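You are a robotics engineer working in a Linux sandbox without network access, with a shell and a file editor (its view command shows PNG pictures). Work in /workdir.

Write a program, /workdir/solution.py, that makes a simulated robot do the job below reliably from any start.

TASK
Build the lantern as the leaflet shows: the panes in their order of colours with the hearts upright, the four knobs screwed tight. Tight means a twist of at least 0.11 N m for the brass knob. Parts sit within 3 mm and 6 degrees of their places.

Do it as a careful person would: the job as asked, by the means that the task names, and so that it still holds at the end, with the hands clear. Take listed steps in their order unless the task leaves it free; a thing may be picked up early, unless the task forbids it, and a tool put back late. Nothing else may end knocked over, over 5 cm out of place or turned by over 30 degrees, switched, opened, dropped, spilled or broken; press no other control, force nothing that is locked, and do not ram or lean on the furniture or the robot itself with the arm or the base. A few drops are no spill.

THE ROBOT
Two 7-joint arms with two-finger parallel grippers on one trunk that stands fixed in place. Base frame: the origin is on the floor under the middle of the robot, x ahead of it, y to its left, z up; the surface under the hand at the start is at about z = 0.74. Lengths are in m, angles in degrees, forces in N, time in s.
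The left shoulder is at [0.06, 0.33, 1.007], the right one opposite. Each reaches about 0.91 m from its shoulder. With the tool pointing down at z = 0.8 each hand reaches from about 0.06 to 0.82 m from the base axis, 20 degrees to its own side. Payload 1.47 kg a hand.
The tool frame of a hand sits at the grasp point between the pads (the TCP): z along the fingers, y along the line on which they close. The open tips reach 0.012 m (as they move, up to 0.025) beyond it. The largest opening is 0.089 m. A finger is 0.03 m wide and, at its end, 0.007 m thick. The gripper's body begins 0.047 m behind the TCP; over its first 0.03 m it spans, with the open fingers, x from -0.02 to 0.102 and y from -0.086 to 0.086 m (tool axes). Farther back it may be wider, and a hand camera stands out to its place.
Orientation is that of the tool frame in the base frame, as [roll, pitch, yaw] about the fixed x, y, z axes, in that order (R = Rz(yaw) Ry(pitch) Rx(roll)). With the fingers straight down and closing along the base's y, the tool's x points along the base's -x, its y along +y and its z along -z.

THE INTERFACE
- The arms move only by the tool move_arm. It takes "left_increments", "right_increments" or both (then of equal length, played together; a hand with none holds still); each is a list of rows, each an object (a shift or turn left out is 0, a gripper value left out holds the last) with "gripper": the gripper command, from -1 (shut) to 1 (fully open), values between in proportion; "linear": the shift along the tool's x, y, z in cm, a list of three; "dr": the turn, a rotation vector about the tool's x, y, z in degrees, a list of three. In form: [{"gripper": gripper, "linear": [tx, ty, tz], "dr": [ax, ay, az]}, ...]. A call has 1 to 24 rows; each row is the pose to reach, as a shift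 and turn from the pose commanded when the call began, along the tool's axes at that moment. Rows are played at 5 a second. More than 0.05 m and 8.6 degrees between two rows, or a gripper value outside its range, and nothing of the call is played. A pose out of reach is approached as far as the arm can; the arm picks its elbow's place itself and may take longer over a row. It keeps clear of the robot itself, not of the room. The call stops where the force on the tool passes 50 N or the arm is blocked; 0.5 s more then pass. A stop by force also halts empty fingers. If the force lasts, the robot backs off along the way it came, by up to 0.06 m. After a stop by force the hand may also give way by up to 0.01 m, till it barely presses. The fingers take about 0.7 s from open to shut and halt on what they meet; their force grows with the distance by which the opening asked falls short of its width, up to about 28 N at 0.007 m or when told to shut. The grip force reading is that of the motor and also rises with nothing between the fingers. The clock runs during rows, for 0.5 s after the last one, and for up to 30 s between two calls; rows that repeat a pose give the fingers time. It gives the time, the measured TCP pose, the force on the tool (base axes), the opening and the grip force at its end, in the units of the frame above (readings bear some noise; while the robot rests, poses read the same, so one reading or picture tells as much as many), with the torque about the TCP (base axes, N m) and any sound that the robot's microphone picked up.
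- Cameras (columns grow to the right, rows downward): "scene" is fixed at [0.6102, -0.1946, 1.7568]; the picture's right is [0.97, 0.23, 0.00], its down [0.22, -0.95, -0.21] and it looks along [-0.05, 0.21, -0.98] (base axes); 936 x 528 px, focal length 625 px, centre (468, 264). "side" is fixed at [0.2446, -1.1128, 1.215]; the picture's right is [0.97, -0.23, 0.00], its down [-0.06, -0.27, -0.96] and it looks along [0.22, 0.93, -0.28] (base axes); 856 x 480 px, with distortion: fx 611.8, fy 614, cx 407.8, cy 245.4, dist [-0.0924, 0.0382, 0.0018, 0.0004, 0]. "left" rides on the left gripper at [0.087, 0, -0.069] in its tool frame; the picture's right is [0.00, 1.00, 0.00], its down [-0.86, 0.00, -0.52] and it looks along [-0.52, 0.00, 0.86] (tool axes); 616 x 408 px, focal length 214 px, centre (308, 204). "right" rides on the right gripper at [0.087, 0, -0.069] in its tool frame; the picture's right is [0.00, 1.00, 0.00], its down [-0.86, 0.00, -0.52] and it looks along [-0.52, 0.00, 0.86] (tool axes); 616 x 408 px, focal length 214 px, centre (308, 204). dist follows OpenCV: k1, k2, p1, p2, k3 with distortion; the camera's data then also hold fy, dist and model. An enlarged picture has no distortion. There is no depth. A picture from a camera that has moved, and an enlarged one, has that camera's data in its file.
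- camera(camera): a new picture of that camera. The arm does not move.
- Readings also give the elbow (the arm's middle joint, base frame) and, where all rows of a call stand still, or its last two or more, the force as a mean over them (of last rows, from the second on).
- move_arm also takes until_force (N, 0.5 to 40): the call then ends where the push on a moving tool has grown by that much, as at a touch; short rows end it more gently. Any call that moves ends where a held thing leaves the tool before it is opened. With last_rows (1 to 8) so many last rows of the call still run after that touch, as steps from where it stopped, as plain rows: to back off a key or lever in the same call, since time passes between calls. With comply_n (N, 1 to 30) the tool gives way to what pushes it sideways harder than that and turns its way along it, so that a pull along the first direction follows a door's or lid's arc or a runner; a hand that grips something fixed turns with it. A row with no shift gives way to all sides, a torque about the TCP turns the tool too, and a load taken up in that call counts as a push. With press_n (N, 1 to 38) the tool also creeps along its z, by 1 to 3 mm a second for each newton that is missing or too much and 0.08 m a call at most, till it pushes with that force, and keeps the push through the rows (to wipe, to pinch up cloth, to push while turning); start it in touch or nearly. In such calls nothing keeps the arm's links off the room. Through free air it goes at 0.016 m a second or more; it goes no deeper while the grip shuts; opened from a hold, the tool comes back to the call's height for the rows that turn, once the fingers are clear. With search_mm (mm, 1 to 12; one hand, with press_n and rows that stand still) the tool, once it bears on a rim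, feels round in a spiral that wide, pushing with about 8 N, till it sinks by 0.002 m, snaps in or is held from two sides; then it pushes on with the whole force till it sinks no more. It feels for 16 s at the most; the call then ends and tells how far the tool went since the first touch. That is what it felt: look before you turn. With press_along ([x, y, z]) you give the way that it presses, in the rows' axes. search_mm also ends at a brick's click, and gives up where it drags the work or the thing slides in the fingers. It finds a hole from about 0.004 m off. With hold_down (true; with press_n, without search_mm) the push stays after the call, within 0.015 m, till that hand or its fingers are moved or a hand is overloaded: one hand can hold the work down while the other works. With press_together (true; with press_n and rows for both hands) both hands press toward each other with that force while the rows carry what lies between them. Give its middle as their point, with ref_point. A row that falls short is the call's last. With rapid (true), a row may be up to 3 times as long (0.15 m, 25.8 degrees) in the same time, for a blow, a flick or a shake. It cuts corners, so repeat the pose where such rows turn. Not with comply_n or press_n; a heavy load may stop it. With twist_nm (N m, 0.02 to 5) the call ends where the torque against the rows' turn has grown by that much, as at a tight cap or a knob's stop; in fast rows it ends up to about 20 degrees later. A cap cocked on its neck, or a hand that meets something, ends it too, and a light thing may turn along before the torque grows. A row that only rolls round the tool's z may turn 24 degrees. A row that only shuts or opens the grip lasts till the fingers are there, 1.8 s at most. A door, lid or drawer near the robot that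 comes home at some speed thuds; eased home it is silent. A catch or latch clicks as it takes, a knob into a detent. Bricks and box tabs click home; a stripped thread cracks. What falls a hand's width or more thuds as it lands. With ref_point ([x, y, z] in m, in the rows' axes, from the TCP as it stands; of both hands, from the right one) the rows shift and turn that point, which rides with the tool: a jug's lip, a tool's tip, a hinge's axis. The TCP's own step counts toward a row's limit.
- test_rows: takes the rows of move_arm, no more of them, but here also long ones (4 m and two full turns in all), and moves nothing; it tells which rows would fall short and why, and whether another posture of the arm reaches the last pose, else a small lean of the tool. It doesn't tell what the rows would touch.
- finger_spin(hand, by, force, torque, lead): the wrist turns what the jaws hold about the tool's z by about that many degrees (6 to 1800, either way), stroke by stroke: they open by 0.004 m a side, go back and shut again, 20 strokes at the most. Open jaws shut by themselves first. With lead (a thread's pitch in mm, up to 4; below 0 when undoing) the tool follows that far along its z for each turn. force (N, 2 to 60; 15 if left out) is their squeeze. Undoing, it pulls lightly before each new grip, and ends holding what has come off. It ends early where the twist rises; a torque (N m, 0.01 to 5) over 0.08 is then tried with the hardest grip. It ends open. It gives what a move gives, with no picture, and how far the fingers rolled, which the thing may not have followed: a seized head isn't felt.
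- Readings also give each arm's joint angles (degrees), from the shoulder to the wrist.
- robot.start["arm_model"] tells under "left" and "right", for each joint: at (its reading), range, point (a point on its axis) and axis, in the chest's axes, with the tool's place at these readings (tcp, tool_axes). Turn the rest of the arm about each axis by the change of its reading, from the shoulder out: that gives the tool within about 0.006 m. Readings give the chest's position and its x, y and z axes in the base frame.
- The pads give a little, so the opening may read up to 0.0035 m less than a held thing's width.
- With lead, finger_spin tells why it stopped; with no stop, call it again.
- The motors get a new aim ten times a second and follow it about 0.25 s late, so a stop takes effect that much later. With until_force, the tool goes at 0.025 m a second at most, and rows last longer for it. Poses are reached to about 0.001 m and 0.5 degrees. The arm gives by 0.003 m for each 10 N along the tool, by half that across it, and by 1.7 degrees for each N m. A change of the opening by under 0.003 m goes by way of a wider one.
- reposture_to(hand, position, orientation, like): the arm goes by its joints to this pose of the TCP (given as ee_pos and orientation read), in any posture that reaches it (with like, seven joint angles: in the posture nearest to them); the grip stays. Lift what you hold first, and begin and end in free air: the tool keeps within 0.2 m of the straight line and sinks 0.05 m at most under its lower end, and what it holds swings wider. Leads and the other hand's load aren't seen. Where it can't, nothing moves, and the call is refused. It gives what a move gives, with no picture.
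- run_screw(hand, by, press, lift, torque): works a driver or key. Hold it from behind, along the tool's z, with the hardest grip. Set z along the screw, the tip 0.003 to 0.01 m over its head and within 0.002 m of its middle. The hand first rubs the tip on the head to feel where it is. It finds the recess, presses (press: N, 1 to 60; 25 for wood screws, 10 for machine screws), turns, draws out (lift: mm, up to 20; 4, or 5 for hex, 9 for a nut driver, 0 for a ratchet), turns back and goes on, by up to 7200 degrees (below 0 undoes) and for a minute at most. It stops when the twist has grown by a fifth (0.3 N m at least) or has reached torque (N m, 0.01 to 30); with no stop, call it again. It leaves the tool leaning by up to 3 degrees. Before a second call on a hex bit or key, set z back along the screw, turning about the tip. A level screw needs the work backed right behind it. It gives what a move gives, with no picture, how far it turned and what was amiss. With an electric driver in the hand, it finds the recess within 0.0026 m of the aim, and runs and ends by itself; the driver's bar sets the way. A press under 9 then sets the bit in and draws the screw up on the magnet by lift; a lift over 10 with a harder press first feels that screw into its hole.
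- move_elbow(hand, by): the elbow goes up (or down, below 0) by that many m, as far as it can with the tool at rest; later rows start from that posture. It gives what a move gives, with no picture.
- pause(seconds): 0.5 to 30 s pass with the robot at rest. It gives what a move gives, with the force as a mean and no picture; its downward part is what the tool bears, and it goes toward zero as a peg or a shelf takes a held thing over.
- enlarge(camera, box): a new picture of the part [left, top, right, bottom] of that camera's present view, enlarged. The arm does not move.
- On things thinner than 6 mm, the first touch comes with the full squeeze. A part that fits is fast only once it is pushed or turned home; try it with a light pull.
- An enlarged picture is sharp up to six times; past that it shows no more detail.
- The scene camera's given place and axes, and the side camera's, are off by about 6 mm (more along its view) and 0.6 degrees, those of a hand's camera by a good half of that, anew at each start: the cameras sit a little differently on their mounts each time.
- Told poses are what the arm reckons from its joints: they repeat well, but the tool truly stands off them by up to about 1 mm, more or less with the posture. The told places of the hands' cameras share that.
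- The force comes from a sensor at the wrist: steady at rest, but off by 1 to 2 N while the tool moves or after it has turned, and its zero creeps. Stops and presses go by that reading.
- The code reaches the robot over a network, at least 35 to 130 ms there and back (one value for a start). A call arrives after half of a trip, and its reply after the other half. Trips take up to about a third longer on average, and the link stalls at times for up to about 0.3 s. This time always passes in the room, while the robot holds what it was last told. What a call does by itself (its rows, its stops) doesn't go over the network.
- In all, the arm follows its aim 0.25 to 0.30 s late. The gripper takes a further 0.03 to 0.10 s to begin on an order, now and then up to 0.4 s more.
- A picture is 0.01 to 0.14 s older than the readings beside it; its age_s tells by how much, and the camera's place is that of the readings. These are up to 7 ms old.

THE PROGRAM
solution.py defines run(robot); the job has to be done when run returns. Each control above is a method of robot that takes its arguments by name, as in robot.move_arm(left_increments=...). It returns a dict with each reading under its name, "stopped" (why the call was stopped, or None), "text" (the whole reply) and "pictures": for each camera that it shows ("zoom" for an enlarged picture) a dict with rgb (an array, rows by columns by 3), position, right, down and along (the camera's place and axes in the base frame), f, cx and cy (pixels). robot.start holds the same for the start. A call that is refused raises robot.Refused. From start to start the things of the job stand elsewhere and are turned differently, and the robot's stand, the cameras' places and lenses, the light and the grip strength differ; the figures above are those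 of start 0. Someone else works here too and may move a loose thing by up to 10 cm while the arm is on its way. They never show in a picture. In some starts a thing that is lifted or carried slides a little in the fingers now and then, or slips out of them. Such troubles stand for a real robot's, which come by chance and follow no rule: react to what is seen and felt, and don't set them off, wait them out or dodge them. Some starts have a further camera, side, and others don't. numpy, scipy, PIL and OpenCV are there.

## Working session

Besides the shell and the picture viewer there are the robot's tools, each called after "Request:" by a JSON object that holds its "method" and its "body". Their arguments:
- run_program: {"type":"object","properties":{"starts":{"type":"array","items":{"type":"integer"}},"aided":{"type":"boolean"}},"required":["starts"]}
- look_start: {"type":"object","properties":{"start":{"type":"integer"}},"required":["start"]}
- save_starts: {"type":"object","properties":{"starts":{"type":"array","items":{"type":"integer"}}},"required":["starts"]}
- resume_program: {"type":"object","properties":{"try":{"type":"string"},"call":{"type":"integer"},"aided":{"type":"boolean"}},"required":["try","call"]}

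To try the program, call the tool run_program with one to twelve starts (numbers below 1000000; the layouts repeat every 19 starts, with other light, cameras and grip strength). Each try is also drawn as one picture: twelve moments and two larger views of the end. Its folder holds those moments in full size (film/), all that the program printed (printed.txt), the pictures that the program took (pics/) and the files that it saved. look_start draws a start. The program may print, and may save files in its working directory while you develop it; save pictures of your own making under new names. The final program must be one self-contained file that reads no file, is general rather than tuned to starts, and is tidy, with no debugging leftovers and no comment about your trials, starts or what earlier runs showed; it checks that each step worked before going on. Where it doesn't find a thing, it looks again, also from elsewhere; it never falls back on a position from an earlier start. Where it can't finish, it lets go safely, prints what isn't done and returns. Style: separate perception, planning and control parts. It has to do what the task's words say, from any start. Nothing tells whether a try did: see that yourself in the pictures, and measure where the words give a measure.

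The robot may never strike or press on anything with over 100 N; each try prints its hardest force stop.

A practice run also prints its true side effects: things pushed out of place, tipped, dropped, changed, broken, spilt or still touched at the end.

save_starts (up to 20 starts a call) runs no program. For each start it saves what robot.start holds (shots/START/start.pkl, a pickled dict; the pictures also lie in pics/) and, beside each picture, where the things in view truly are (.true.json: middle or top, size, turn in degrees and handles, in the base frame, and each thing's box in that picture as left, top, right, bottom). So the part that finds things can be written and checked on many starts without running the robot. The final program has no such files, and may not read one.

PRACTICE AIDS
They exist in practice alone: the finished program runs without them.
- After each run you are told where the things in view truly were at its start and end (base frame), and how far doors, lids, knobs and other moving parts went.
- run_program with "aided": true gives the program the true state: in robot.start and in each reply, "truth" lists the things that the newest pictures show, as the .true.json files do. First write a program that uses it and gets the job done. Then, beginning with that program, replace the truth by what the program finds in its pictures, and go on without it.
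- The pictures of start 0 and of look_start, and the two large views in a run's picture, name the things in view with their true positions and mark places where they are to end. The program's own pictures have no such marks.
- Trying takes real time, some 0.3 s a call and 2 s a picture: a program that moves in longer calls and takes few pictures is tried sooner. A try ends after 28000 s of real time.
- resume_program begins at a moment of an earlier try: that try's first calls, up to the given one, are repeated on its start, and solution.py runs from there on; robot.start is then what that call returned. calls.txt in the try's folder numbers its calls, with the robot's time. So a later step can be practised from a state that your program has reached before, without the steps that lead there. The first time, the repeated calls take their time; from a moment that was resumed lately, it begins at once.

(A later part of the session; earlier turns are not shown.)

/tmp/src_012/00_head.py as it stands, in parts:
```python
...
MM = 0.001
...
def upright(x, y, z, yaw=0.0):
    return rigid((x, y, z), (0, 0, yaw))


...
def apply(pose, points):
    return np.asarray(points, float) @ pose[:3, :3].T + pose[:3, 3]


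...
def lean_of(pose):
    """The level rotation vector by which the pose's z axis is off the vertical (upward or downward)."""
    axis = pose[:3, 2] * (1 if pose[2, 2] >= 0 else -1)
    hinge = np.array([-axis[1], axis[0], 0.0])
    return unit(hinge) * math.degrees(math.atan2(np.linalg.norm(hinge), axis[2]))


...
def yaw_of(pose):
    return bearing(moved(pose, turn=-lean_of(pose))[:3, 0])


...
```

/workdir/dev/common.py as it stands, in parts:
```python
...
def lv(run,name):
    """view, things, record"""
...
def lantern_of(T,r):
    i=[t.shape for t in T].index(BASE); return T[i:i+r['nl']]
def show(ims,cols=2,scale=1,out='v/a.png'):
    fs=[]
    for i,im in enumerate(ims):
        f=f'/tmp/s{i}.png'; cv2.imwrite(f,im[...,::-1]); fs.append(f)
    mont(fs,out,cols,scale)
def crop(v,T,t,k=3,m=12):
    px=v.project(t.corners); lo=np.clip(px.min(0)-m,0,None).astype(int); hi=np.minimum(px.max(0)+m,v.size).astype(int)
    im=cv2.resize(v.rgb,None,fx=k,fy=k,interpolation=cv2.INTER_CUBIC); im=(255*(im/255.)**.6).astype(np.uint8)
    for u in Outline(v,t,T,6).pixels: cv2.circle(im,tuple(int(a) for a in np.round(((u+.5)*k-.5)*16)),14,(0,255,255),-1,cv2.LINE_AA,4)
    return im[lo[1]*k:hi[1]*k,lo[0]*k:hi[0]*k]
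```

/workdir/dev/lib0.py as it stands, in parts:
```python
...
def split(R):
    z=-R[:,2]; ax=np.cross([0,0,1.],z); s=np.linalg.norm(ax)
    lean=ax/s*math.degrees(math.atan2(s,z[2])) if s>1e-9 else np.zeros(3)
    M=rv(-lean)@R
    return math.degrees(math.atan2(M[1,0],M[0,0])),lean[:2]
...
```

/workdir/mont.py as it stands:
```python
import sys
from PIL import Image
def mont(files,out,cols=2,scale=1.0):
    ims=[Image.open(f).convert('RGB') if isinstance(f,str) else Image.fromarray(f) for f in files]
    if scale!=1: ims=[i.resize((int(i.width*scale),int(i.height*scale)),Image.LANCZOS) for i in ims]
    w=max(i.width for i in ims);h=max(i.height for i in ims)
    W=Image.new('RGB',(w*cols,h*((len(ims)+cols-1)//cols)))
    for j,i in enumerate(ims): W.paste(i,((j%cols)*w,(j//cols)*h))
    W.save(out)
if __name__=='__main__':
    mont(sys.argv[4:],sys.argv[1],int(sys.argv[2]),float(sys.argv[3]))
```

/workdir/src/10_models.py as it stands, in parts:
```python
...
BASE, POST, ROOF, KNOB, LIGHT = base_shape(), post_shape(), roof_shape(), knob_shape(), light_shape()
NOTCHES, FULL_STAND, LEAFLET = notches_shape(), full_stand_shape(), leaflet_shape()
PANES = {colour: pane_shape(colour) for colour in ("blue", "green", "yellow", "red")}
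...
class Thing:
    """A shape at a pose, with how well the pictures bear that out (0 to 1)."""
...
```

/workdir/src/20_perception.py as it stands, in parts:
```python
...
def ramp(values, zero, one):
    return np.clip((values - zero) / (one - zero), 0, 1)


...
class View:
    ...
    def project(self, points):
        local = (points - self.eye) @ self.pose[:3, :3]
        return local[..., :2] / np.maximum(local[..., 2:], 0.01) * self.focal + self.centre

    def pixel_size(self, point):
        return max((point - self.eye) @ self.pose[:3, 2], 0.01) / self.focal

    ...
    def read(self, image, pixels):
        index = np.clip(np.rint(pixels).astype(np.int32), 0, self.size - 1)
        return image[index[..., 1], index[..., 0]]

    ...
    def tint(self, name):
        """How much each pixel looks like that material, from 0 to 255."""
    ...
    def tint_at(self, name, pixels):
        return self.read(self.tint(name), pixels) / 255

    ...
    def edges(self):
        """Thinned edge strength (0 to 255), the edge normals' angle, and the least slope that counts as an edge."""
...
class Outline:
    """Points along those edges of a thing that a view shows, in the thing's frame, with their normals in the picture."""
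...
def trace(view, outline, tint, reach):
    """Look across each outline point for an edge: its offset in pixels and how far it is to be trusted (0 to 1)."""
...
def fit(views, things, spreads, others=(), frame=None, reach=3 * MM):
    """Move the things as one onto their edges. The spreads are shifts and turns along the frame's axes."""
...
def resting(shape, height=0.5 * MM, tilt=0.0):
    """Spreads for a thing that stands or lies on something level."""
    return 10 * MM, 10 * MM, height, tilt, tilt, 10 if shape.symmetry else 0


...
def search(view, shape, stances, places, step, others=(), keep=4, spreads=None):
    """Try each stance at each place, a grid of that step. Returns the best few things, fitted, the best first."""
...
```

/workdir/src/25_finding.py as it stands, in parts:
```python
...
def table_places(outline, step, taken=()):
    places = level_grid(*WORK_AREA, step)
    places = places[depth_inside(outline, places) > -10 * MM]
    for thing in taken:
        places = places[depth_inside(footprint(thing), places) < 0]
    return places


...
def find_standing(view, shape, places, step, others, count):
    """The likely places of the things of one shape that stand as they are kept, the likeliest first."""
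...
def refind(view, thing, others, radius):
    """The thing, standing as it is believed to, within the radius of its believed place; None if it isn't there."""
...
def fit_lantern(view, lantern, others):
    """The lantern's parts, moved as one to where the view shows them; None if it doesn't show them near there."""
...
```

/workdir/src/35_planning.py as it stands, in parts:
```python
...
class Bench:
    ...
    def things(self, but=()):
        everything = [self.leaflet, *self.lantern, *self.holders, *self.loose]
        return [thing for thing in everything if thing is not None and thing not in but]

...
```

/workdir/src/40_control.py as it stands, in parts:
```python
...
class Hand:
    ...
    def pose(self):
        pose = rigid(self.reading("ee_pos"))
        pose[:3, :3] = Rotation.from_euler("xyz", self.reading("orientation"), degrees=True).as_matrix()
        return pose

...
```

View /workdir/v/a.png

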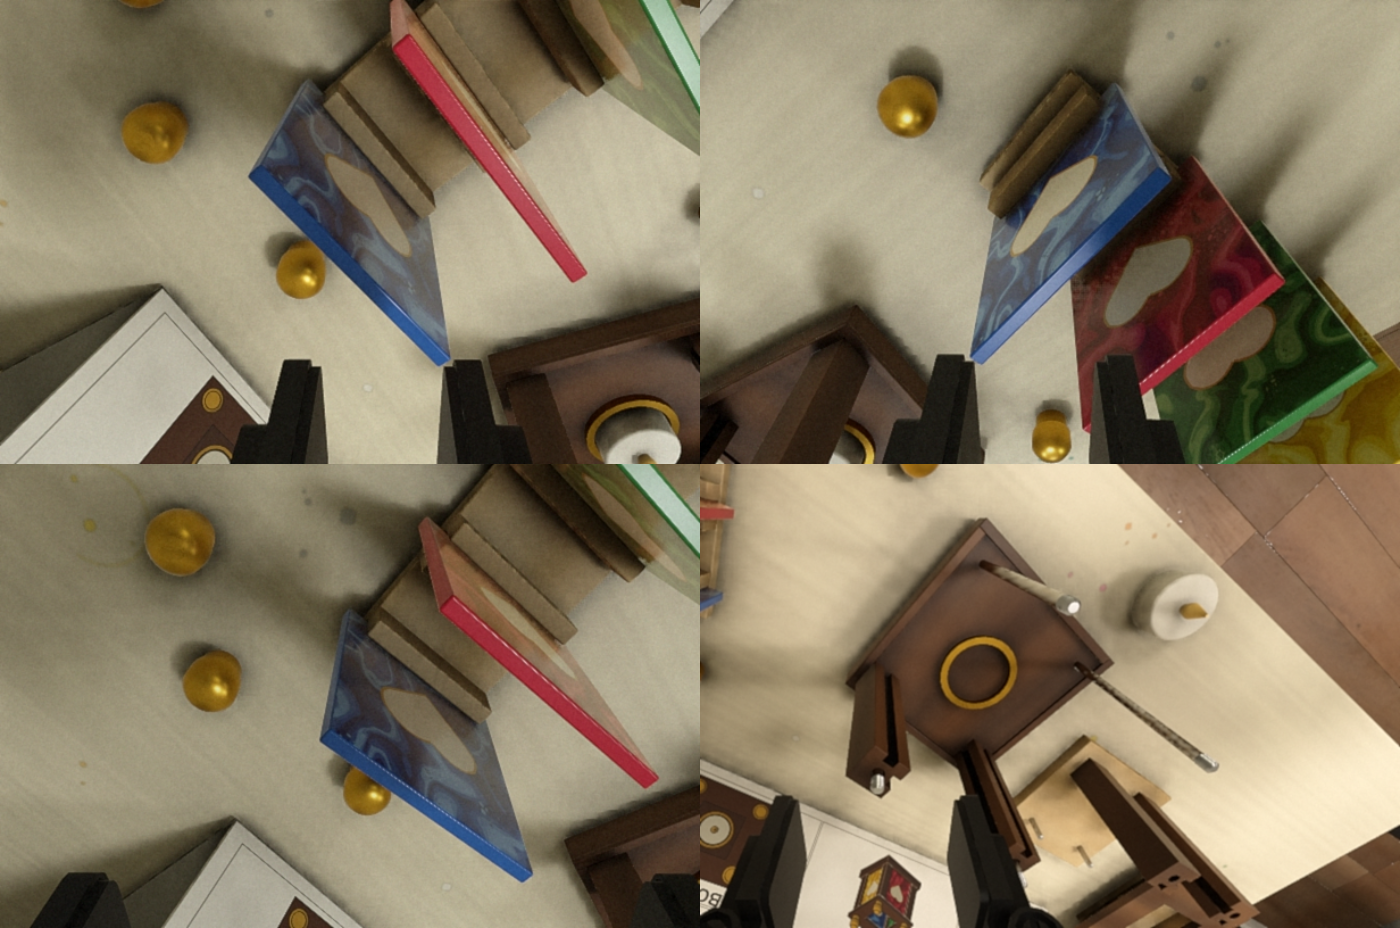

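View /workdir/v/b.png

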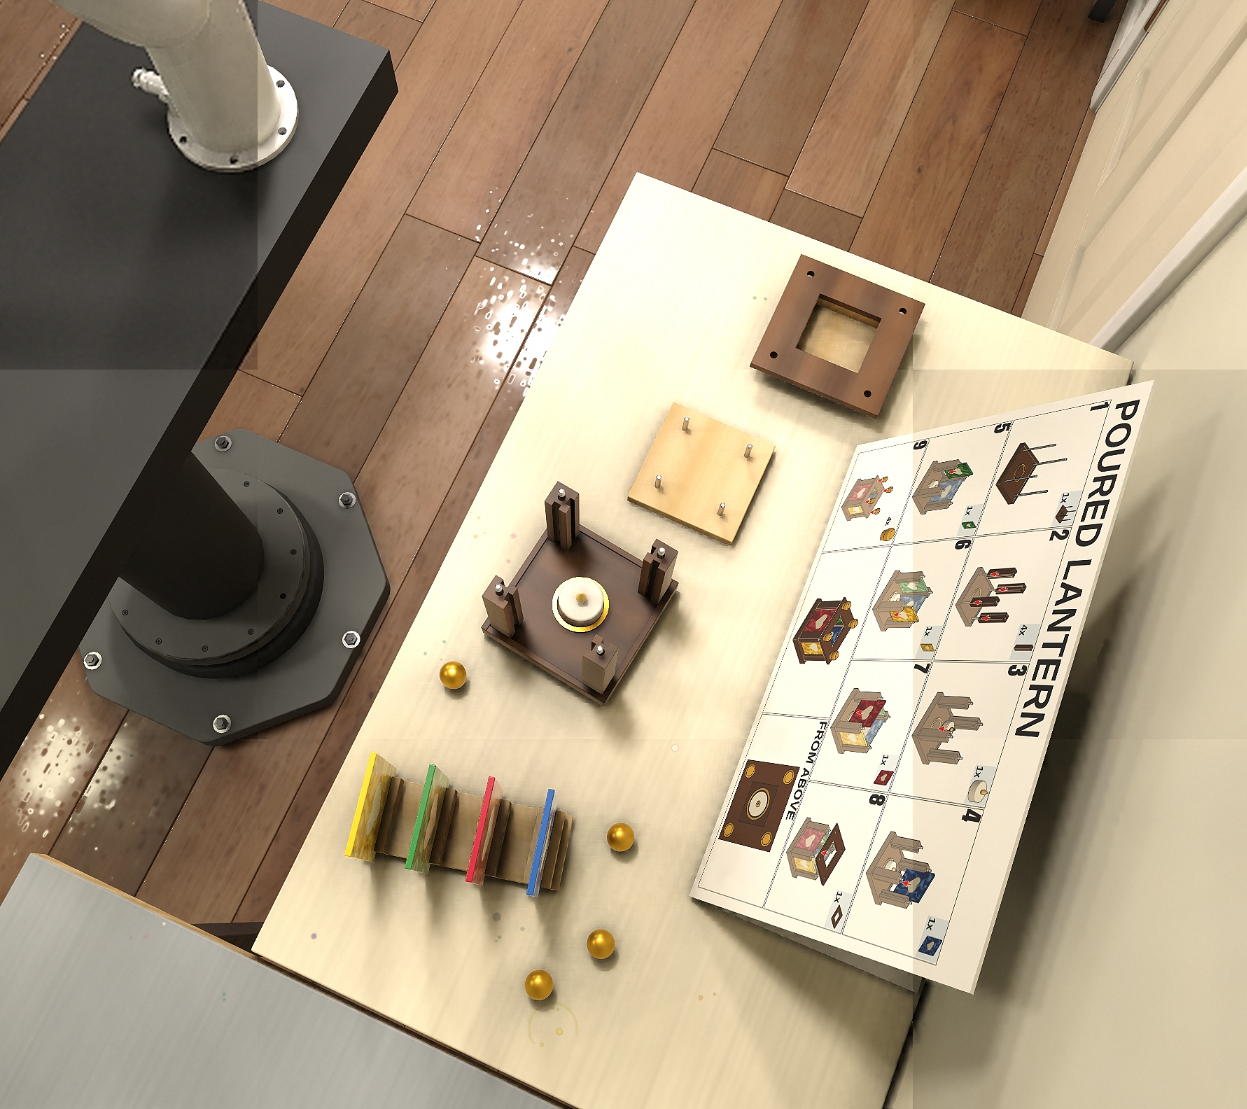

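```bash
cd /workdir && cat > /tmp/a.py <<'E'
exec(open('/workdir/dev/common.py').read())
ims=[]
for n in (32,33,34):
    v,T,r=lv('022_start380',n); B=PANES['blue']
    O=[t for t in T if t.shape is not B]
    t=Thing(B,upright(.628,-.183,.75,102))
    f=fit([v],[t],resting(B,MM,1.0),O)[0]
    core=apply(f.pose,B.core); px=v.project(core); ol=Outline(v,f,O)
    tr=trace(v,ol,'blue',max(1.5,.5*MM/v.pixel_size(f.middle)))[1]
    print(n,f.pose[:3,3]*1000,yaw_of(f.pose),f.support,'col',v.tint_at('blue',px).mean(),'edges',np.average(ramp(tr,.1,.55),weights=ol.weights),ol.share_seen,v.white, v.edges[2])
    c=crop(v,O,f,2); lo=np.clip(v.project(f.corners).min(0)-12,0,None).astype(int)
    m=cv2.resize(v.tint('blue'),None,fx=2,fy=2)[lo[1]*2:,lo[0]*2:][:c.shape[0],:c.shape[1]]
    ims+=[c,np.dstack([m]*3)]
show(ims,4)
E
python3 /tmp/a.py; grep refind runs/022_start38*/log.txt | grep -e pane -e None | cut -c1-150
```

```text
32 [ 627.6  -182.11  749.6 ] 101.95756717176472 0.7092552832726432 col 0.6908496732026144 edges 0.7092552832726432 0.8394957927133743 [1.05 1.   0.85] 0.26252733543515205
33 [ 626.76 -182.16  749.53] 102.05352360064717 0.7494232426191964 col 0.8605664488017429 edges 0.7494232426191964 0.8395503474044166 [1.05 1.   0.85] 0.2847617119550705
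34 [ 627.62 -183.03  749.98] 102.28258423191728 0.8861853895856563 col 1.0 edges 0.8861853895856563 0.7809327157103594 [1.09 1.   0.83] 0.11966666206717491
runs/022_start380/log.txt: 317 #147 refind v032 None 
runs/022_start381/log.txt: 357 #174 refind v037 blue pane [692.7 -133.7 749.9|0.0 -0.1 90.5] 0.73 [ 1.7  0.3 -0.1]
runs/022_start381/log.txt: 399 #195 refind v041 green pane [603.0 -134.6 749.5|0.1 -0.1 90.5] 0.89 [-0.2  0.4 -0.5]
runs/022_start381/log.txt: 443 #217 refind v045 yellow pane [557.4 -136.0 750.1|-0.1 -0.2 91.2] 0.68 [-0.7 -0.5  0.1]
runs/022_start381/log.txt: 488 #241 refind v049 red pane [646.9 -134.6 749.7|-0.1 0.2 90.6] 0.68 [-1.4 -0.  -0.3]
runs/022_start382/log.txt: 311 #148 refind v032 blue pane [612.6 -109.4 749.5|0.5 0.1 89.6] 0.95 [ 1.   0.7 -0.5]
runs/022_start382/log.txt: 353 #169 refind v036 green pane [522.7 -110.2 749.6|0.0 -0.0 89.6] 1.00 [ 0.9 -0.4 -0.4]
runs/022_start382/log.txt: 398 #192 refind v040 yellow pane [477.8 -110.1 749.5|-0.0 -0.1 89.7] 0.98 [ 1.2 -0.7 -0.5]
runs/022_start382/log.txt: 445 #216 refind v044 red pane [567.3 -109.2 749.6|0.5 0.0 89.6] 0.94 [ 0.6  0.3 -0.4]
runs/022_start383/log.txt: 322 #148 refind v032 blue pane [654.4 -145.3 749.8|-0.6 0.2 87.3] 0.90 [-0.9  0.  -0.2]
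runs/022_start383/log.txt: 366 #170 refind v036 green pane [564.4 -140.2 749.8|-0.1 0.2 87.3] 1.00 [-5.5  1.6 -0.2]
runs/022_start383/log.txt: 412 #193 refind v040 yellow pane [519.6 -137.6 749.8|0.1 0.2 87.3] 0.99 [-4.4  1.2 -0.2]
runs/022_start383/log.txt: 459 #216 refind v044 red pane [609.8 -142.4 749.7|-0.2 0.1 87.1] 0.98 [-0.7  0.4 -0.3]
runs/022_start384/log.txt: 321 #146 refind v032 blue pane [656.8 -146.6 749.9|1.2 0.0 92.4] 0.74 [-0.5  1.7 -0.1]
runs/022_start384/log.txt: 366 #168 refind v036 green pane [567.2 -151.4 749.4|0.1 -0.2 91.8] 0.94 [-0.2  0.4 -0.6]
runs/022_start384/log.txt: 416 #193 refind v041 yellow pane [521.4 -153.4 749.7|0.1 0.2 92.1] 0.77 [-0.9 -0.  -0.3]
runs/022_start384/log.txt: 470 #221 refind v045 red pane [611.0 -150.4 749.7|0.1 0.4 92.0] 0.72 [-1.4  0.1 -0.3]
runs/022_start385/log.txt: 732 #302 refind v060 blue pane [701.8 -161.4 749.9|0.0 -0.1 103.0] 0.74 [-1.4  0.5 -0.1]
runs/022_start385/log.txt: 778 #326 refind v065 green pane [614.4 -182.0 749.9|0.2 -0.1 103.0] 0.87 [-1.1  0.4 -0.1]
runs/022_start385/log.txt: 824 #348 refind v069 yellow pane [570.1 -192.6 749.5|0.1 0.0 102.9] 0.98 [-1.7  0.5 -0.5]
runs/022_start385/log.txt: 867 #368 refind v073 red pane [657.6 -172.2 749.7|-0.0 0.2 103.2] 0.99 [-1.7 -0.2 -0.3]
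runs/022_start386/log.txt: 372 #181 refind v035 blue pane [644.2 -183.4 749.8|-0.4 0.1 85.4] 0.91 [ 1.5 -2.  -0.2]
runs/022_start386/log.txt: 415 #203 refind v039 green pane [555.5 -175.1 749.3|0.0 -0.1 85.1] 0.93 [-0.2 -0.  -0.7]
runs/022_start386/log.txt: 459 #225 refind v043 yellow pane [509.5 -172.4 750.0|0.2 0.1 85.3] 1.00 [-1.2 -0.5 -0. ]
runs/022_start386/log.txt: 505 #249 refind v047 red pane [599.2 -179.1 749.7|-0.0 0.2 85.3] 1.00 [-1.3 -0.7 -0.3]
runs/022_start387/log.txt: 357 #164 refind v037 blue pane [615.7 -110.4 749.1|0.0 -0.4 87.4] 0.95 [ 0.1 -0.7 -0.9]
runs/022_start387/log.txt: 404 #188 refind v041 green pane [523.4 -105.9 749.2|-0.1 0.5 87.4] 0.91 [-2.1 -0.4 -0.8]
runs/022_start387/log.txt: 451 #212 refind v045 yellow pane [479.4 -103.0 749.3|0.1 0.1 87.5] 0.83 [-1.3  0.6 -0.7]
runs/022_start387/log.txt: 493 #233 refind v049 red pane [569.3 -107.3 749.4|0.1 0.3 87.4] 0.80 [-1.2  0.6 -0.6]
runs/022_start388/log.txt: 316 #145 refind v032 blue pane [594.3 -224.0 749.7|-0.1 -0.0 92.6] 0.77 [-1.3 -0.6 -0.3]
runs/022_start388/log.txt: 362 #168 refind v036 green pane [503.1 -227.6 749.5|-0.0 0.5 92.7] 0.76 [-2.7  0.7 -0.5]
runs/022_start388/log.txt: 406 #190 refind v040 yellow pane [458.1 -230.8 748.9|0.1 0.3 92.6] 0.92 [-2.6 -0.2 -1.1]
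runs/022_start388/log.txt: 449 #211 refind v044 red pane [548.0 -226.6 749.4|0.1 0.4 92.6] 0.80 [-2.7 -1.2 -0.6]
runs/022_start389/log.txt: 321 #150 refind v032 blue pane [594.9 -124.3 749.1|-0.2 0.5 96.7] 0.88 [-0.6 -0.8 -0.9]
runs/022_start389/log.txt: 381 #183 refind v037 green pane [505.2 -134.6 749.4|-0.3 0.6 96.8] 0.91 [-0.9 -0.9 -0.6]
runs/022_start389/log.txt: 430 #207 refind v041 yellow pane [461.8 -139.0 750.3|0.1 0.0 96.7] 0.99 [0.5 0.  0.3]
runs/022_start389/log.txt: 481 #233 refind v045 red pane [551.2 -128.3 749.3|-0.0 0.0 96.7] 1.00 [ 0.4  0.3 -0.7]
```

View /workdir/v/a.png

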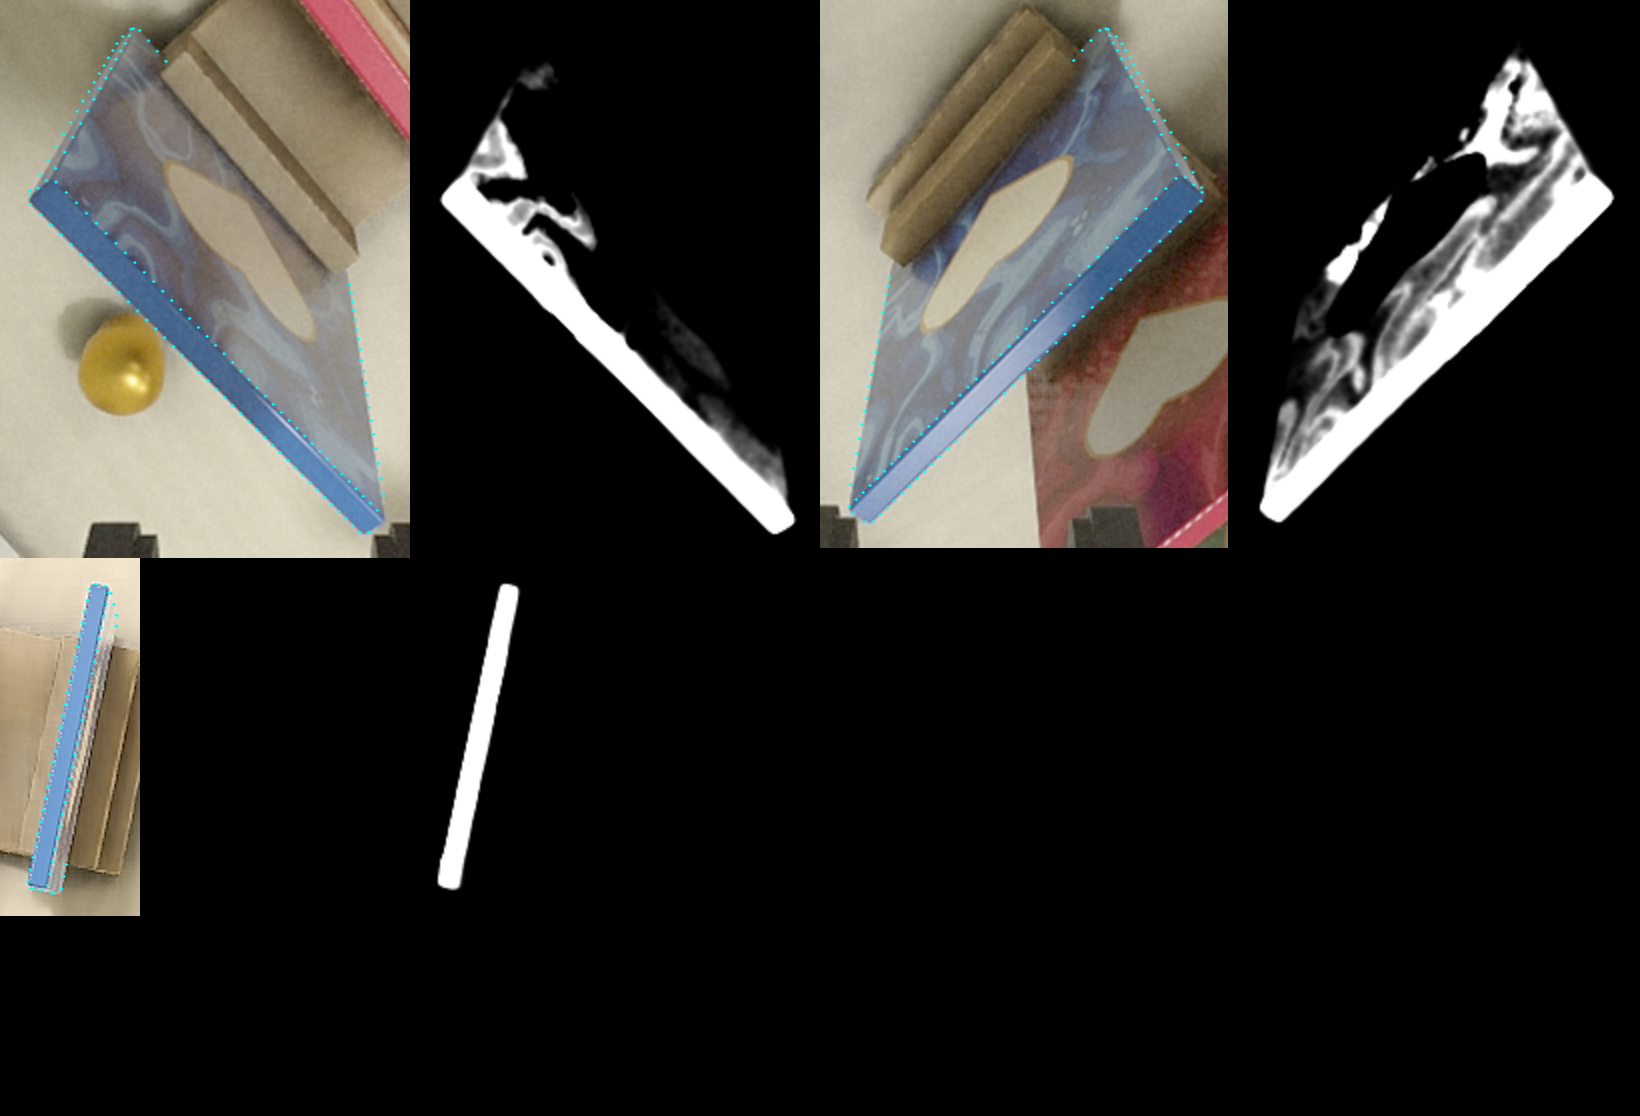

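```bash
cd /workdir && cat > /tmp/a.py <<'E'
exec(open('/workdir/dev/common.py').read())
B=PANES['blue']; _fit=fit
def fit(views,things,*a,**k):
    r=_fit(views,things,*a,**k); print('   ',things[0].pose[:3,3]*1000,round(yaw_of(things[0].pose),1),'->',r[0].pose[:3,3]*1000,round(yaw_of(r[0].pose),1),lean_of(r[0].pose)[:2],round(r[0].support,2)); return r
v,T,r=lv('022_start380',32); t=[x for x in T if x.shape is B][0]; O=[x for x in T if x is not t]
print(v.pixel_size(t.middle),refind(v,t,O,18*MM))
for n in (1,34):
    v2,T2,r2=lv('022_start380',n); v3,T3,r3=lv('022_start380',34); v2.pose=v3.pose
    O=[x for x in T3 if x.shape in (BASE,LEAFLET)]
    print(n,v2.pixel_size(t.middle)); find_standing(v2,B,table_places(r3['table'],3*MM,O),3*MM,O,1)
E
python3 /tmp/a.py
```

```text
    [ 631.42 -178.65  750.  ] 102.3 -> [ 631.21 -178.15  750.07] 102.2 [0.41 0.21] 0.38
    [ 629.42 -172.65  750.  ] -82.7 -> [ 627.78 -172.9   750.12] -82.5 [0.23 0.23] 0.21
    [ 631.42 -184.65  750.  ] 107.3 -> [ 629.99 -184.09  749.99] 107.0 [0.03 0.02] 0.24
    [ 627.42 -166.65  750.  ] -82.7 -> [ 627.86 -169.04  749.91] -84.7 [-0.04 -0.06] 0.21
    [ 625.42 -172.65  750.  ] 102.3 -> [ 625.28 -173.37  749.99] 102.1 [0.09 0.06] 0.56
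0.0003952183704098807 None
1 0.0005392653548372507
    [ 625. -181.  750.] 100.0 -> [ 625.31 -183.16  749.89] 98.1 [-0.  0.] 0.5
    [ 628. -190.  750.] 100.0 -> [ 631.2  -199.19  749.93] 102.2 [-0.  0.] 0.55
    [ 625. -172.  750.] 100.0 -> [ 625.42 -172.65  749.96] 102.3 [-0.  0.] 0.58
    [ 631. -199.  750.] 105.0 -> [ 632.22 -203.83  749.95] 102.2 [-0.  0.] 0.51
    [ 631. -208.  750.] 95.0 -> [ 633.7  -210.76  749.95] 102.2 [-0.  0.] 0.44
34 0.0005392653548372507
    [ 625. -181.  750.] 100.0 -> [ 625.32 -183.11  749.88] 98.1 [-0.  0.] 0.49
    [ 628. -190.  750.] 100.0 -> [ 630.75 -197.11  749.93] 102.2 [-0.  0.] 0.56
    [ 625. -172.  750.] 100.0 -> [ 625.41 -172.65  749.95] 102.3 [-0.  0.] 0.58
    [ 631. -199.  750.] 105.0 -> [ 631.73 -201.59  749.95] 102.2 [-0.  0.] 0.53
    [ 622. -163.  750.] 100.0 -> [ 623.67 -164.65  749.96] 102.4 [-0.  0.] 0.51
```

```bash
cd /workdir && grep -B14 -A4 'post slipped' runs/022_start380/log.txt | cut -c1-170; python3 - <<'E'
import glob,re,numpy as np
from collections import defaultdict
H=defaultdict(list);S=defaultdict(list)
for f in sorted(glob.glob('runs/0[12]*/log.txt')):
    if f<'runs/016': continue
    kind=None;last=None
    for l in open(f):
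        if '=====' in l: kind=l.split()[-1] if 'install' in l else None; last=None
        m=re.search(r'feel True off \[(.*?)\] F \[(.*?)\]',l)
        if m: last=float(m.group(1).split()[2])-7
        if 'TROUBLE' in l: last=None
        m=re.search(r'sits True \S+ \[(.*?)\] (\S+)',l)
        if m and kind and last is not None: H[kind].append(last); S[kind].append([*map(float,m.group(1).split()),float(m.group(2))]); last=None
np.set_printoptions(precision=2,suppress=True,linewidth=200)
for k in H: print(k,len(H[k]),'felt',np.percentile(H[k],[0,2,10,50,90,98,100]),'seen z',np.percentile(np.array(S[k])[:,2],[0,2,10,50,90,98,100]),'sup',np.percentile(np.array(S[k])[:,3],[0,2,10,50]))
E
grep -h -c . runs/022_*/log.txt | tr '\n' ' '; grep TROUBLE runs/022_start38[1-9]/log.txt | cut -c15-150
```

```text
 142 #66 lantern v015 [0.35 -0.11 -0.08|0.03 -0.04 -0.03] 0.96 0.97
 142 #66 sits True v015 [ 0.2  1.  -0.9] 0.98
 142 #66 ===== install back right post
 146 #68 refind v016 post [649.9 138.6 750.7|0.0 -0.1 178.0] 0.95 [-0.3  0.  -1.3]
 153 #71   settle [0.3 0.3 0.5]
 156 #72   feel False off [ 0.5 -0.  -0.1] F [0.  0.  0.1] w 37.8
 160 #74 took left post [650.3 138.2 751.5|-0.0 -0.0 178.8] 0.00 cost 1.5 w 19.9 j3 21
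 166 #77 inhand v018 d [ 0.1  0.2 -0.9] [-0.1  0.1  0. ] 0.92
 166 #77 lantern v018 [-0.34 -0.15 0.12|-0.05 -0.03 -0.02] 0.96 0.92
 169 #78   settle [-0.3 -0.   0.7]
 172 #79   feel False off [ 0.3 -0.2  0.4] F [ 0.2 -0.2 -0.1] w 19.9
 174 #80 SOUND thud
 174 #80 STOP stopped in row 9 (left hand): the held thing left the tool; the commanded pose is now the measured one
 174 #80   feel True off [ 0.  -1.  75.1] F [-0.4 -0.2 -0.1] w 0.0
 176 #81 TROUBLE the post slipped out of the fingers
 181 #85 lantern v019 [0.18 0.33 0.08|0.01 -0.00 0.03] 0.94 0.85 0.60
 181 #85 sits True v019 [1.5 0.5 1.4] 0.78
 181 #85 ===== install front right post
 189 #88 refind v020 post [591.0 198.5 751.0|-0.1 0.2 -91.3] 0.98 [-0.6 -1.4 -1. ]
post 139 felt [-5.4  -4.5  -4.2  -0.2   0.72  3.02  3.6 ] seen z [-1.1  -1.1  -0.8  -0.4   0.22  1.72  2.1 ] sup [0.72 0.89 0.92 0.96]
light 30 felt [-4.2  -4.14 -3.82  0.35  1.4   2.91  3.9 ] seen z [-0.8  -0.74 -0.61 -0.3   0.11  0.59  1.  ] sup [0.93 0.94 0.95 0.98]
pane 90 felt [-6.4  -5.32 -4.51 -0.7   0.6   1.1  28.1 ] seen z [-1.   -0.74 -0.51  0.1   0.81  1.2   1.5 ] sup [0.66 0.93 0.99 1.  ]
frame 26 felt [-4.1  -4.05 -4.   -0.4   1.15  1.65  2.  ] seen z [-1.   -0.7  -0.25  0.    0.1   0.2   0.2 ] sup [0.75 0.77 0.81 0.9 ]
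knob 95 felt [-5.2  -4.82 -4.5  -3.7  -2.9  -2.69 -2.6 ] seen z [-0.5  -0.4  -0.26  0.    0.5   0.61  1.1 ] sup [0.72 0.74 0.85 0.93]
183 301 320 329 350 394 301 320 290 317 382/log.txt: 632 #312 TROUBLE the knob has moved
382/log.txt: 645 #318 TROUBLE the knob is not where it was seen
383/log.txt: 592 #288 TROUBLE the fingers shut to 0 mm instead of 22
383/log.txt:1312 #584 TROUBLE the robot refused finger_spin: the controller broke the call off; the robot may have moved
384/log.txt: 304 #135 TROUBLE the tea light slipped out of the fingers
384/log.txt: 581 #277 TROUBLE the knob slipped out of the fingers
384/log.txt: 853 #392 TROUBLE the knob has moved
384/log.txt: 864 #398 TROUBLE the knob is not where it was seen
384/log.txt:1018 #475 TROUBLE the knob slipped out of the fingers
384/log.txt:1051 #501 TROUBLE the knob slipped out of the fingers
385/log.txt: 102 #45 TROUBLE the knob slipped out of the fingers
385/log.txt: 136 #65 TROUBLE the knob has moved
385/log.txt: 278 #137 TROUBLE the post slipped out of the fingers
385/log.txt: 292 #144 TROUBLE the back right post doesn't sit in its place
385/log.txt: 944 #407 TROUBLE the roof frame slipped out of the fingers
385/log.txt:1029 #458 TROUBLE the knob slipped out of the fingers
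385/log.txt:1107 #507 TROUBLE the knob slipped out of the fingers
387/log.txt: 582 #278 TROUBLE the lantern is not where it was seen
388/log.txt: 658 #316 TROUBLE the knob has moved
388/log.txt: 668 #322 TROUBLE the knob is not where it was seen
388/log.txt: 912 #432 TROUBLE the lantern is not where it was seen
389/log.txt: 635 #305 TROUBLE the knob has moved
389/log.txt: 645 #311 TROUBLE the knob is not where it was seen
```

```bash
cd /workdir && python3 - <<'E'
import glob,re,numpy as np
from collections import defaultdict
for f in sorted(glob.glob('runs/0[12]*/log.txt')):
    if f<'runs/018': continue
    kind=None;last=None;out=[]
    for l in open(f):
        if '=====' in l: kind=l.split()[-1] if 'install' in l else None; last=None
        m=re.search(r'feel True off \[(.*?)\] F \[(.*?)\]',l)
        if m: last=float(m.group(1).split()[2])-7; F=float(m.group(2).split()[2])
        if 'TROUBLE' in l: last=99
        m=re.search(r'sits True (\S+) \[(.*?)\] (\S+)',l)
        if m and kind=='post' and last is not None: out.append('%s %.1f/%.0fN/%s/%s'%(m.group(1),last,F,m.group(2).split()[2],m.group(3))); last=None
    print(f[5:18],*out,sep='   ')
E
grep -B8 -A6 'lantern is not' runs/022_start38[78]/log.txt | cut -c22-200
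```

```text
018_start115/   v018 -0.7/1N/-0.3/0.93   v022 0.3/0N/-0./0.94   v026 0.4/1N/0.1/0.89   v030 0.2/0N/-0.3/0.95
018_start116/   v015 2.6/0N/1.5/0.98   v019 0.0/0N/-0.5/0.98   v023 -0.2/-0N/-0.4/1.00   v027 -0.2/0N/-0.2/0.97
018_start119/   v018 3.6/0N/1.8/0.97   v022 -0.7/1N/-0.2/0.96   v026 2.4/0N/1.6/0.99   v030 -1.6/0N/-0.8/0.96
018_start120/   v018 -0.6/0N/-0.9/0.95   v022 0.5/0N/-0.8/0.93   v026 -0.6/0N/-1.1/0.94   v030 -0.7/0N/-0.7/0.94
019_start200/   v013 0.3/0N/-0.6/0.98
019_start201/   v018 0.0/0N/-0.7/0.98   v022 -0.9/1N/-0.3/0.93   v026 0.8/0N/-0.2/0.93   v031 99.0/0N/1.1/0.85
019_start202/   v023 -0.1/0N/-0.6/0.97   v027 0.0/0N/-0.4/0.97   v042 0.3/1N/-0.4/0.93   v046 0.8/0N/-0.7/0.96
019_start203/   v013 -0.4/0N/-0.6/0.99   v017 -0.1/0N/-0./0.96
019_start204/   v015 -1.1/1N/-0.4/0.96   v019 0.0/0N/-0./0.96   v023 0.2/0N/-0.1/0.95   v027 99.0/0N/-0.5/0.94
019_start205/
019_start206/   v013 0.6/0N/-0.2/0.96   v017 -0.2/1N/-0.5/0.92
019_start207/   v013 -0.3/0N/-0.5/0.99   v017 0.3/0N/-0.9/0.94   v020 99.0/0N/-0.5/0.87   v024 0.2/0N/-0.1/0.94
020_start208/   v018 -0.5/0N/-0.4/0.97   v022 -0.3/0N/0./0.93   v026 0.2/1N/-0.3/0.96   v030 -0.8/1N/-0.7/0.96
020_start209/   v015 -1.2/0N/-0.6/0.99   v019 -0.1/1N/-0.1/0.97   v023 0.2/0N/-0.5/0.99   v027 0.2/0N/-0.6/0.95
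020_start210/   v038 -0.6/0N/-0.7/0.99   v042 -0.6/0N/-0.4/0.97   v046 -0.5/1N/-0.6/1.00   v050 0.7/1N/-0.2/0.97
020_start211/   v015 0.0/0N/-0.2/0.98   v019 -0.3/0N/-0.2/0.93   v023 0.7/0N/-0.1/0.98   v027 0.0/-0N/-0.8/0.94
021_start212/   v014 99.0/1N/1.3/0.91   v026 -0.7/0N/-0.2/0.97   v037 -0.4/0N/-0.3/0.96
021_start213/   v015 -0.5/1N/-0.1/0.95   v036 0.5/0N/-0.1/0.90   v051 2.9/-0N/1.7/0.89   v064 0.7/1N/-0.5/0.95
021_start214/   v021 -0.4/0N/-0.4/0.95   v025 0.1/0N/-0.9/0.93
021_start215/   v018 -0.1/0N/-0.3/1.00   v037 0.3/0N/-0.4/0.96   v078 -0.1/0N/-0.6/0.95   v098 2.8/0N/1.6/0.96
022_start380/   v015 -0.3/0N/-0.9/0.98   v019 99.0/-0N/1.4/0.78   v023 -0.6/0N/-0.8/0.99   v027 -0.2/0N/-0.6/0.96
022_start381/   v018 -0.2/0N/-0.5/0.96   v022 -0.3/0N/-0.2/0.95   v026 0.5/0N/-0./0.90   v030 0.4/0N/0.3/0.91
022_start382/   v015 -0.3/0N/-0.5/1.00   v019 0.2/0N/-0.3/0.98   v023 2.9/0N/1.6/0.95   v027 -0.1/0N/-0.6/0.92
022_start383/   v015 0.6/0N/-0.2/0.99   v019 0.2/0N/-0.4/0.96   v023 1.1/0N/-0./1.00   v027 -0.1/1N/-0.5/0.96
022_start384/   v015 -1.3/0N/-0.5/0.99   v019 0.1/0N/-0./0.98   v024 3.1/1N/1.1/0.72   v028 0.4/-0N/-0.7/0.94
022_start385/   v024 0.3/0N/-0.3/0.95   v047 -0.6/0N/0.1/0.96   v051 0.2/0N/-0.1/0.98   v055 0.5/0N/-0.5/0.95
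022_start386/   v018 2.7/0N/2.1/0.88   v022 -0.1/0N/-0.6/0.95   v026 0.5/-0N/-0.3/0.92   v030 0.5/0N/-0.4/0.98
022_start387/   v018 -0.2/-0N/-0.6/0.98   v022 0.5/0N/-0./0.97   v026 -0.5/0N/-0.2/0.95   v030 0.4/0N/-0.2/0.97
022_start388/   v015 0.1/1N/-0.5/0.95   v019 -0.7/0N/-0.9/0.87   v023 3.0/0N/1.1/0.92   v027 -0.5/-0N/-1.1/0.92
022_start389/   v015 -0.6/0N/-0.6/0.99   v019 1.0/0N/-0.4/0.95   v023 3.2/0N/1.5/0.97   v027 0.2/0N/-0.6/0.93
.txt- 568 #267   feel True off [ 0.1 -0.   3.4] F [ 0.1  0.4 -0.3] w 30.7
.txt- 570 #269   settle [-0.  -0.2  0.3]
.txt- 572 #270   feel True off [ 0.4 -0.5  4. ] F [-0.2  0.1  0.1] w 30.7
.txt- 574 #272   settle [-0.1 -0.3 -0.1]
.txt- 576 #273   feel False off [-0.1 -0.3  0.1] F [ 0.1  0.  -0.7] w 30.7
.txt- 577 #274   feel False off [ 0.1 -0.3 -0. ] F [-0.2 -0.2 -0.4] w 30.7
.txt- 580 #275   feel True off [ 0.  -0.4  6.6] F [-0.1  0.3  0.6] w 30.7
.txt- 582 #278 lantern v057 None None
.txt: 582 #278 TROUBLE the lantern is not where it was seen
.txt- 588 #280 lantern v058 [0.59 0.34 0.53|0.01 0.04 -0.21] 0.31 0.00 0.00 0.00 0.11 0.00 0.00 0.00 0.00 0.00 0.99
.txt- 588 #280 sits True v058 [-0.   0.1 -0.1] 0.99
.txt- 588 #280 ===== install back left knob
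.txt- 602 #287 refind v059 knob [547.0 -229.9 739.9|0.0 0.1 0.0] 0.94 [-1.3 -0.7 -0.1]
.txt- 606 #290   settle [-0.2  0.3  0.1]
.txt- 608 #291   feel False off [ 0.1 -0.1  0.1] F [ 0.2 -0.1  0.1] w 37.5

.txt- 876 #425 roll True 316 -> j7 -142 j3 53 [553.9  11.1 895.7] F [ 0.3  0.8 -0.6]
.txt- 900 #426 STOP the twist at the wrist rose to the torque asked for
.txt- 900 #426 spin True 0.2 None [552.8  11.7 896. ] j7 -75
.txt- 900 #426 tight, helper [-1.1  0.6  7.3]
.txt- 902 #429 lantern v075 [0.78 1.56 -0.43|0.02 0.03 -0.19] 0.05 0.00 0.18 0.00 0.00 0.84 0.00 0.00 0.00 0.00 0.94 0.97 0.82 0.13 0.35
.txt- 902 #429 sits True v075 [ 0.   0.4 -0.1] 0.97
.txt- 902 #429 ===== tighten front left knob
.txt- 912 #432 lantern v076 None None
.txt: 912 #432 TROUBLE the lantern is not where it was seen
.txt- 920 #434 lantern v077 [-0.08 -0.12 0.21|-0.01 0.05 -0.08] 0.65 0.44 0.21 0.42 0.42 0.00 0.00 0.00 0.00 0.00 0.79 0.81 0.77 0.00 0.81
.txt- 920 #434 sits True v077 [-0.5  0.2 -0.5] 0.86
.txt- 927 #437   settle [ 0.1 -0.2  0.1]
.txt- 930 #438   feel False off [-0.2 -0.1 -0.2] F [ 0.1 -0.1  0.4] w 37.7
.txt- 937 #441 roll False 329 -> j7 -149 j3 59 [474.4 -31.8 895.5] F [ 0.3 -1.9 -3.1]
.txt- 949 #445 roll False 317 -> j7 -149 j3 59 [474.1 -31.7 895.5] F [ 0.  -1.5 -3.2]
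```

```bash
cd /workdir && for s in 381 382 384 386 388 389; do echo == $s; awk '/install roof/{p=1} /install back left knob/{p=0} p&&/feel True/{l=$0} END{print l}' runs/022_start$s/log.txt; grep -e post_turn -e pushed runs/022_start$s/log.txt | awk '{printf "%s ", $5} END{print ""}'; awk '/===== tighten/{printf "\n%s %s: ",$5,$6; p=1; t=0} p&&/ roll /{t+=$5; if($4=="True") t-=($8+148); printf "%s(%s) ",substr($4,1,1),t} p&&/ spin /{printf "spin %s %s j7 %s ",$4,$5,$NF}' runs/022_start$s/log.txt; echo; done; cat > /tmp/a.py <<'E'
exec(open('/workdir/dev/common.py').read())
for run,k in (('022_start382',2),('022_start386',0),('022_start388',2),('022_start389',2),('022_start384',2)):
    out=[]
    for n in range(15,62):
        v,T,r=lv(run,n); Ln=lantern_of(T,r)
        if not r['side'] or r['load'] or len(Ln)<k+2 or len(Ln)>10 or np.linalg.norm(r['tool'][:2,3]-Ln[0].pose[:2,3])>.09: continue
        F=fit_lantern(v,Ln,[])
        if not F: continue
        p=F[1+k]; s=fit([v],[p],resting(POST,2*MM,1.),[t for t in F if t is not p])[0]; out.append('%d:%.1f'%(len(Ln)-1,(s.middle-p.middle)[2]*1000))
    print(run,*out)
E
python3 /tmp/a.py
```

```text
== 381
 580 #287   feel True off [ 0.2 -0.5  8.3] F [-0.1 -0.1  0.1] w 30.7
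0.0 1.9 1.0 1.1 

back left: F(328) F(644) F(960) F(1276) F(1592) T(1888) spin True 0.2 j7 -152 
front left: F(330) F(657) F(984) F(1311) F(1638) T(1933) spin True 0.2 j7 -155 
back right: F(327) F(643) F(958) F(1273) F(1588) T(1895) spin True 0.2 j7 -106 
front right: F(328) F(648) F(967) F(1287) F(1606) T(1921) spin True 0.2 j7 -162 
== 382
 523 #253   feel True off [ 0.2 -0.1  6.2] F [-0.3  0.3  0.8] w 30.8
0.8 -0.4 -0.2 -1.6 

back left: F(328) F(648) F(968) F(1288) F(1608) T(1925) spin True 0.2 j7 -122 
front left: F(330) F(658) F(987) F(1316) F(1645) F(1974) spin False 0.2 j7 -152 spin True 0.17 j7 -146 
back right: T(226) spin False 0.2 j7 -157 spin False 0.17 j7 -149 spin False 0.14 j7 -141 T(429) spin False 0.2 j7 -140 spin False 0.17 j7 -131 spin False 0.14 j7 -122 T(620) spin False 0.2 j7 -126 spin False 0.17 j7 -117 spin False 0.14 j7 -164 T(802) spin False 0.2 j7 -118 spin False 0.17 j7 -109 spin True 0.14 j7 -123 
front right: T(220) spin False 0.2 j7 -156 spin False 0.17 j7 -147 spin False 0.14 j7 -138 T(397) spin False 0.2 j7 -108 spin False 0.17 j7 -157 spin False 0.14 j7 -148 T(582) spin False 0.2 j7 -117 spin False 0.17 j7 -108 spin False 0.14 j7 -156 T(774) spin False 0.2 j7 -125 spin False 0.17 j7 -116 spin False 0.14 j7 -107 T(819) spin False 0.2 j7 25 spin True 0.17 j7 24 
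== 384
 559 #264   feel True off [ 0.4 -0.1  7.6] F [-0.2 -0.1  0.5] w 30.8
-0.0 0.1 0.9 3.5 

back left: F(328) F(643) F(958) F(1272) F(1587) T(1900) spin True 0.2 j7 -71 
front left: F(329) F(650) F(971) F(1293) F(1614) T(1907) spin True 0.2 j7 -108 
back right: F(327) F(642) F(958) F(1274) F(1590) T(1884) spin True 0.2 j7 -152 
front right: F(329) F(646) F(963) F(1281) F(1599) F(1916) spin True 0.2 j7 -78 
== 386
 609 #297   feel True off [ 0.2 -0.6  6.3] F [-0.2 -0.6  0.7] w 30.8
-0.2 0.9 -0.8 0.8 

back left: F(328) F(646) F(965) F(1283) F(1601) T(1899) spin True 0.2 j7 -121 
front left: F(327) F(643) F(960) F(1277) F(1593) F(1910) spin True 0.2 j7 -133 
back right: F(327) F(643) F(959) F(1275) F(1590) T(1885) spin True 0.2 j7 -121 
front right: F(327) F(644) F(961) F(1278) F(1596) F(1913) spin True 0.2 j7 -112 
== 388
 540 #253   feel True off [-0.2  0.3  6.6] F [-0.3  0.   0.7] w 30.7
-2.8 0.0 -1.1 0.1 

back left: F(328) F(644) F(960) F(1276) F(1592) T(1902) spin True 0.2 j7 -75 
front left: F(329) F(646) F(963) F(1280) F(1598) T(1898) spin True 0.2 j7 -149 
back right: F(327) F(642) F(958) F(1274) F(1590) F(1906) spin True 0.2 j7 -76 
front right: F(329) F(657) F(985) F(1314) F(1644) T(1919) spin True 0.2 j7 -120 
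== 389
 566 #271   feel True off [ 0.6 -0.1  6.5] F [-0.2 -0.1  0.6] w 30.8
0.8 -0.2 -0.1 -1.5 

back left: F(328) F(650) F(972) F(1294) F(1616) T(1919) spin True 0.2 j7 -145 
front left: F(330) F(664) F(997) F(1330) F(1663) T(1935) spin True 0.2 j7 -110 
back right: F(326) F(642) F(958) F(1273) F(1589) T(1894) spin True 0.2 j7 -60 
front right: F(327) F(646) F(966) F(1286) F(1606) T(1923) spin True 0.2 j7 -164 
022_start382 3:1.6 4:1.4 5:-0.4 6:1.6 7:1.9 8:0.1 9:-0.4 9:-0.8
022_start386 1:2.1 2:0.2 3:-0.1 4:0.5 5:-0.5 6:-0.5 7:0.1 8:-0.5 9:-0.3 9:-1.2
022_start388 3:1.1 4:-1.1 5:-0.1 6:-1.0 7:-1.1 8:-0.8 9:-0.8 9:-1.1
022_start389 3:1.5 4:1.5 5:-0.4 6:1.6 7:1.4 8:0.1 9:-0.8 9:-1.2
022_start384 3:2.7 3:1.1 4:1.4 5:-0.5 6:0.9 7:-0.2 8:1.8 9:-0.5 9:-0.9
```

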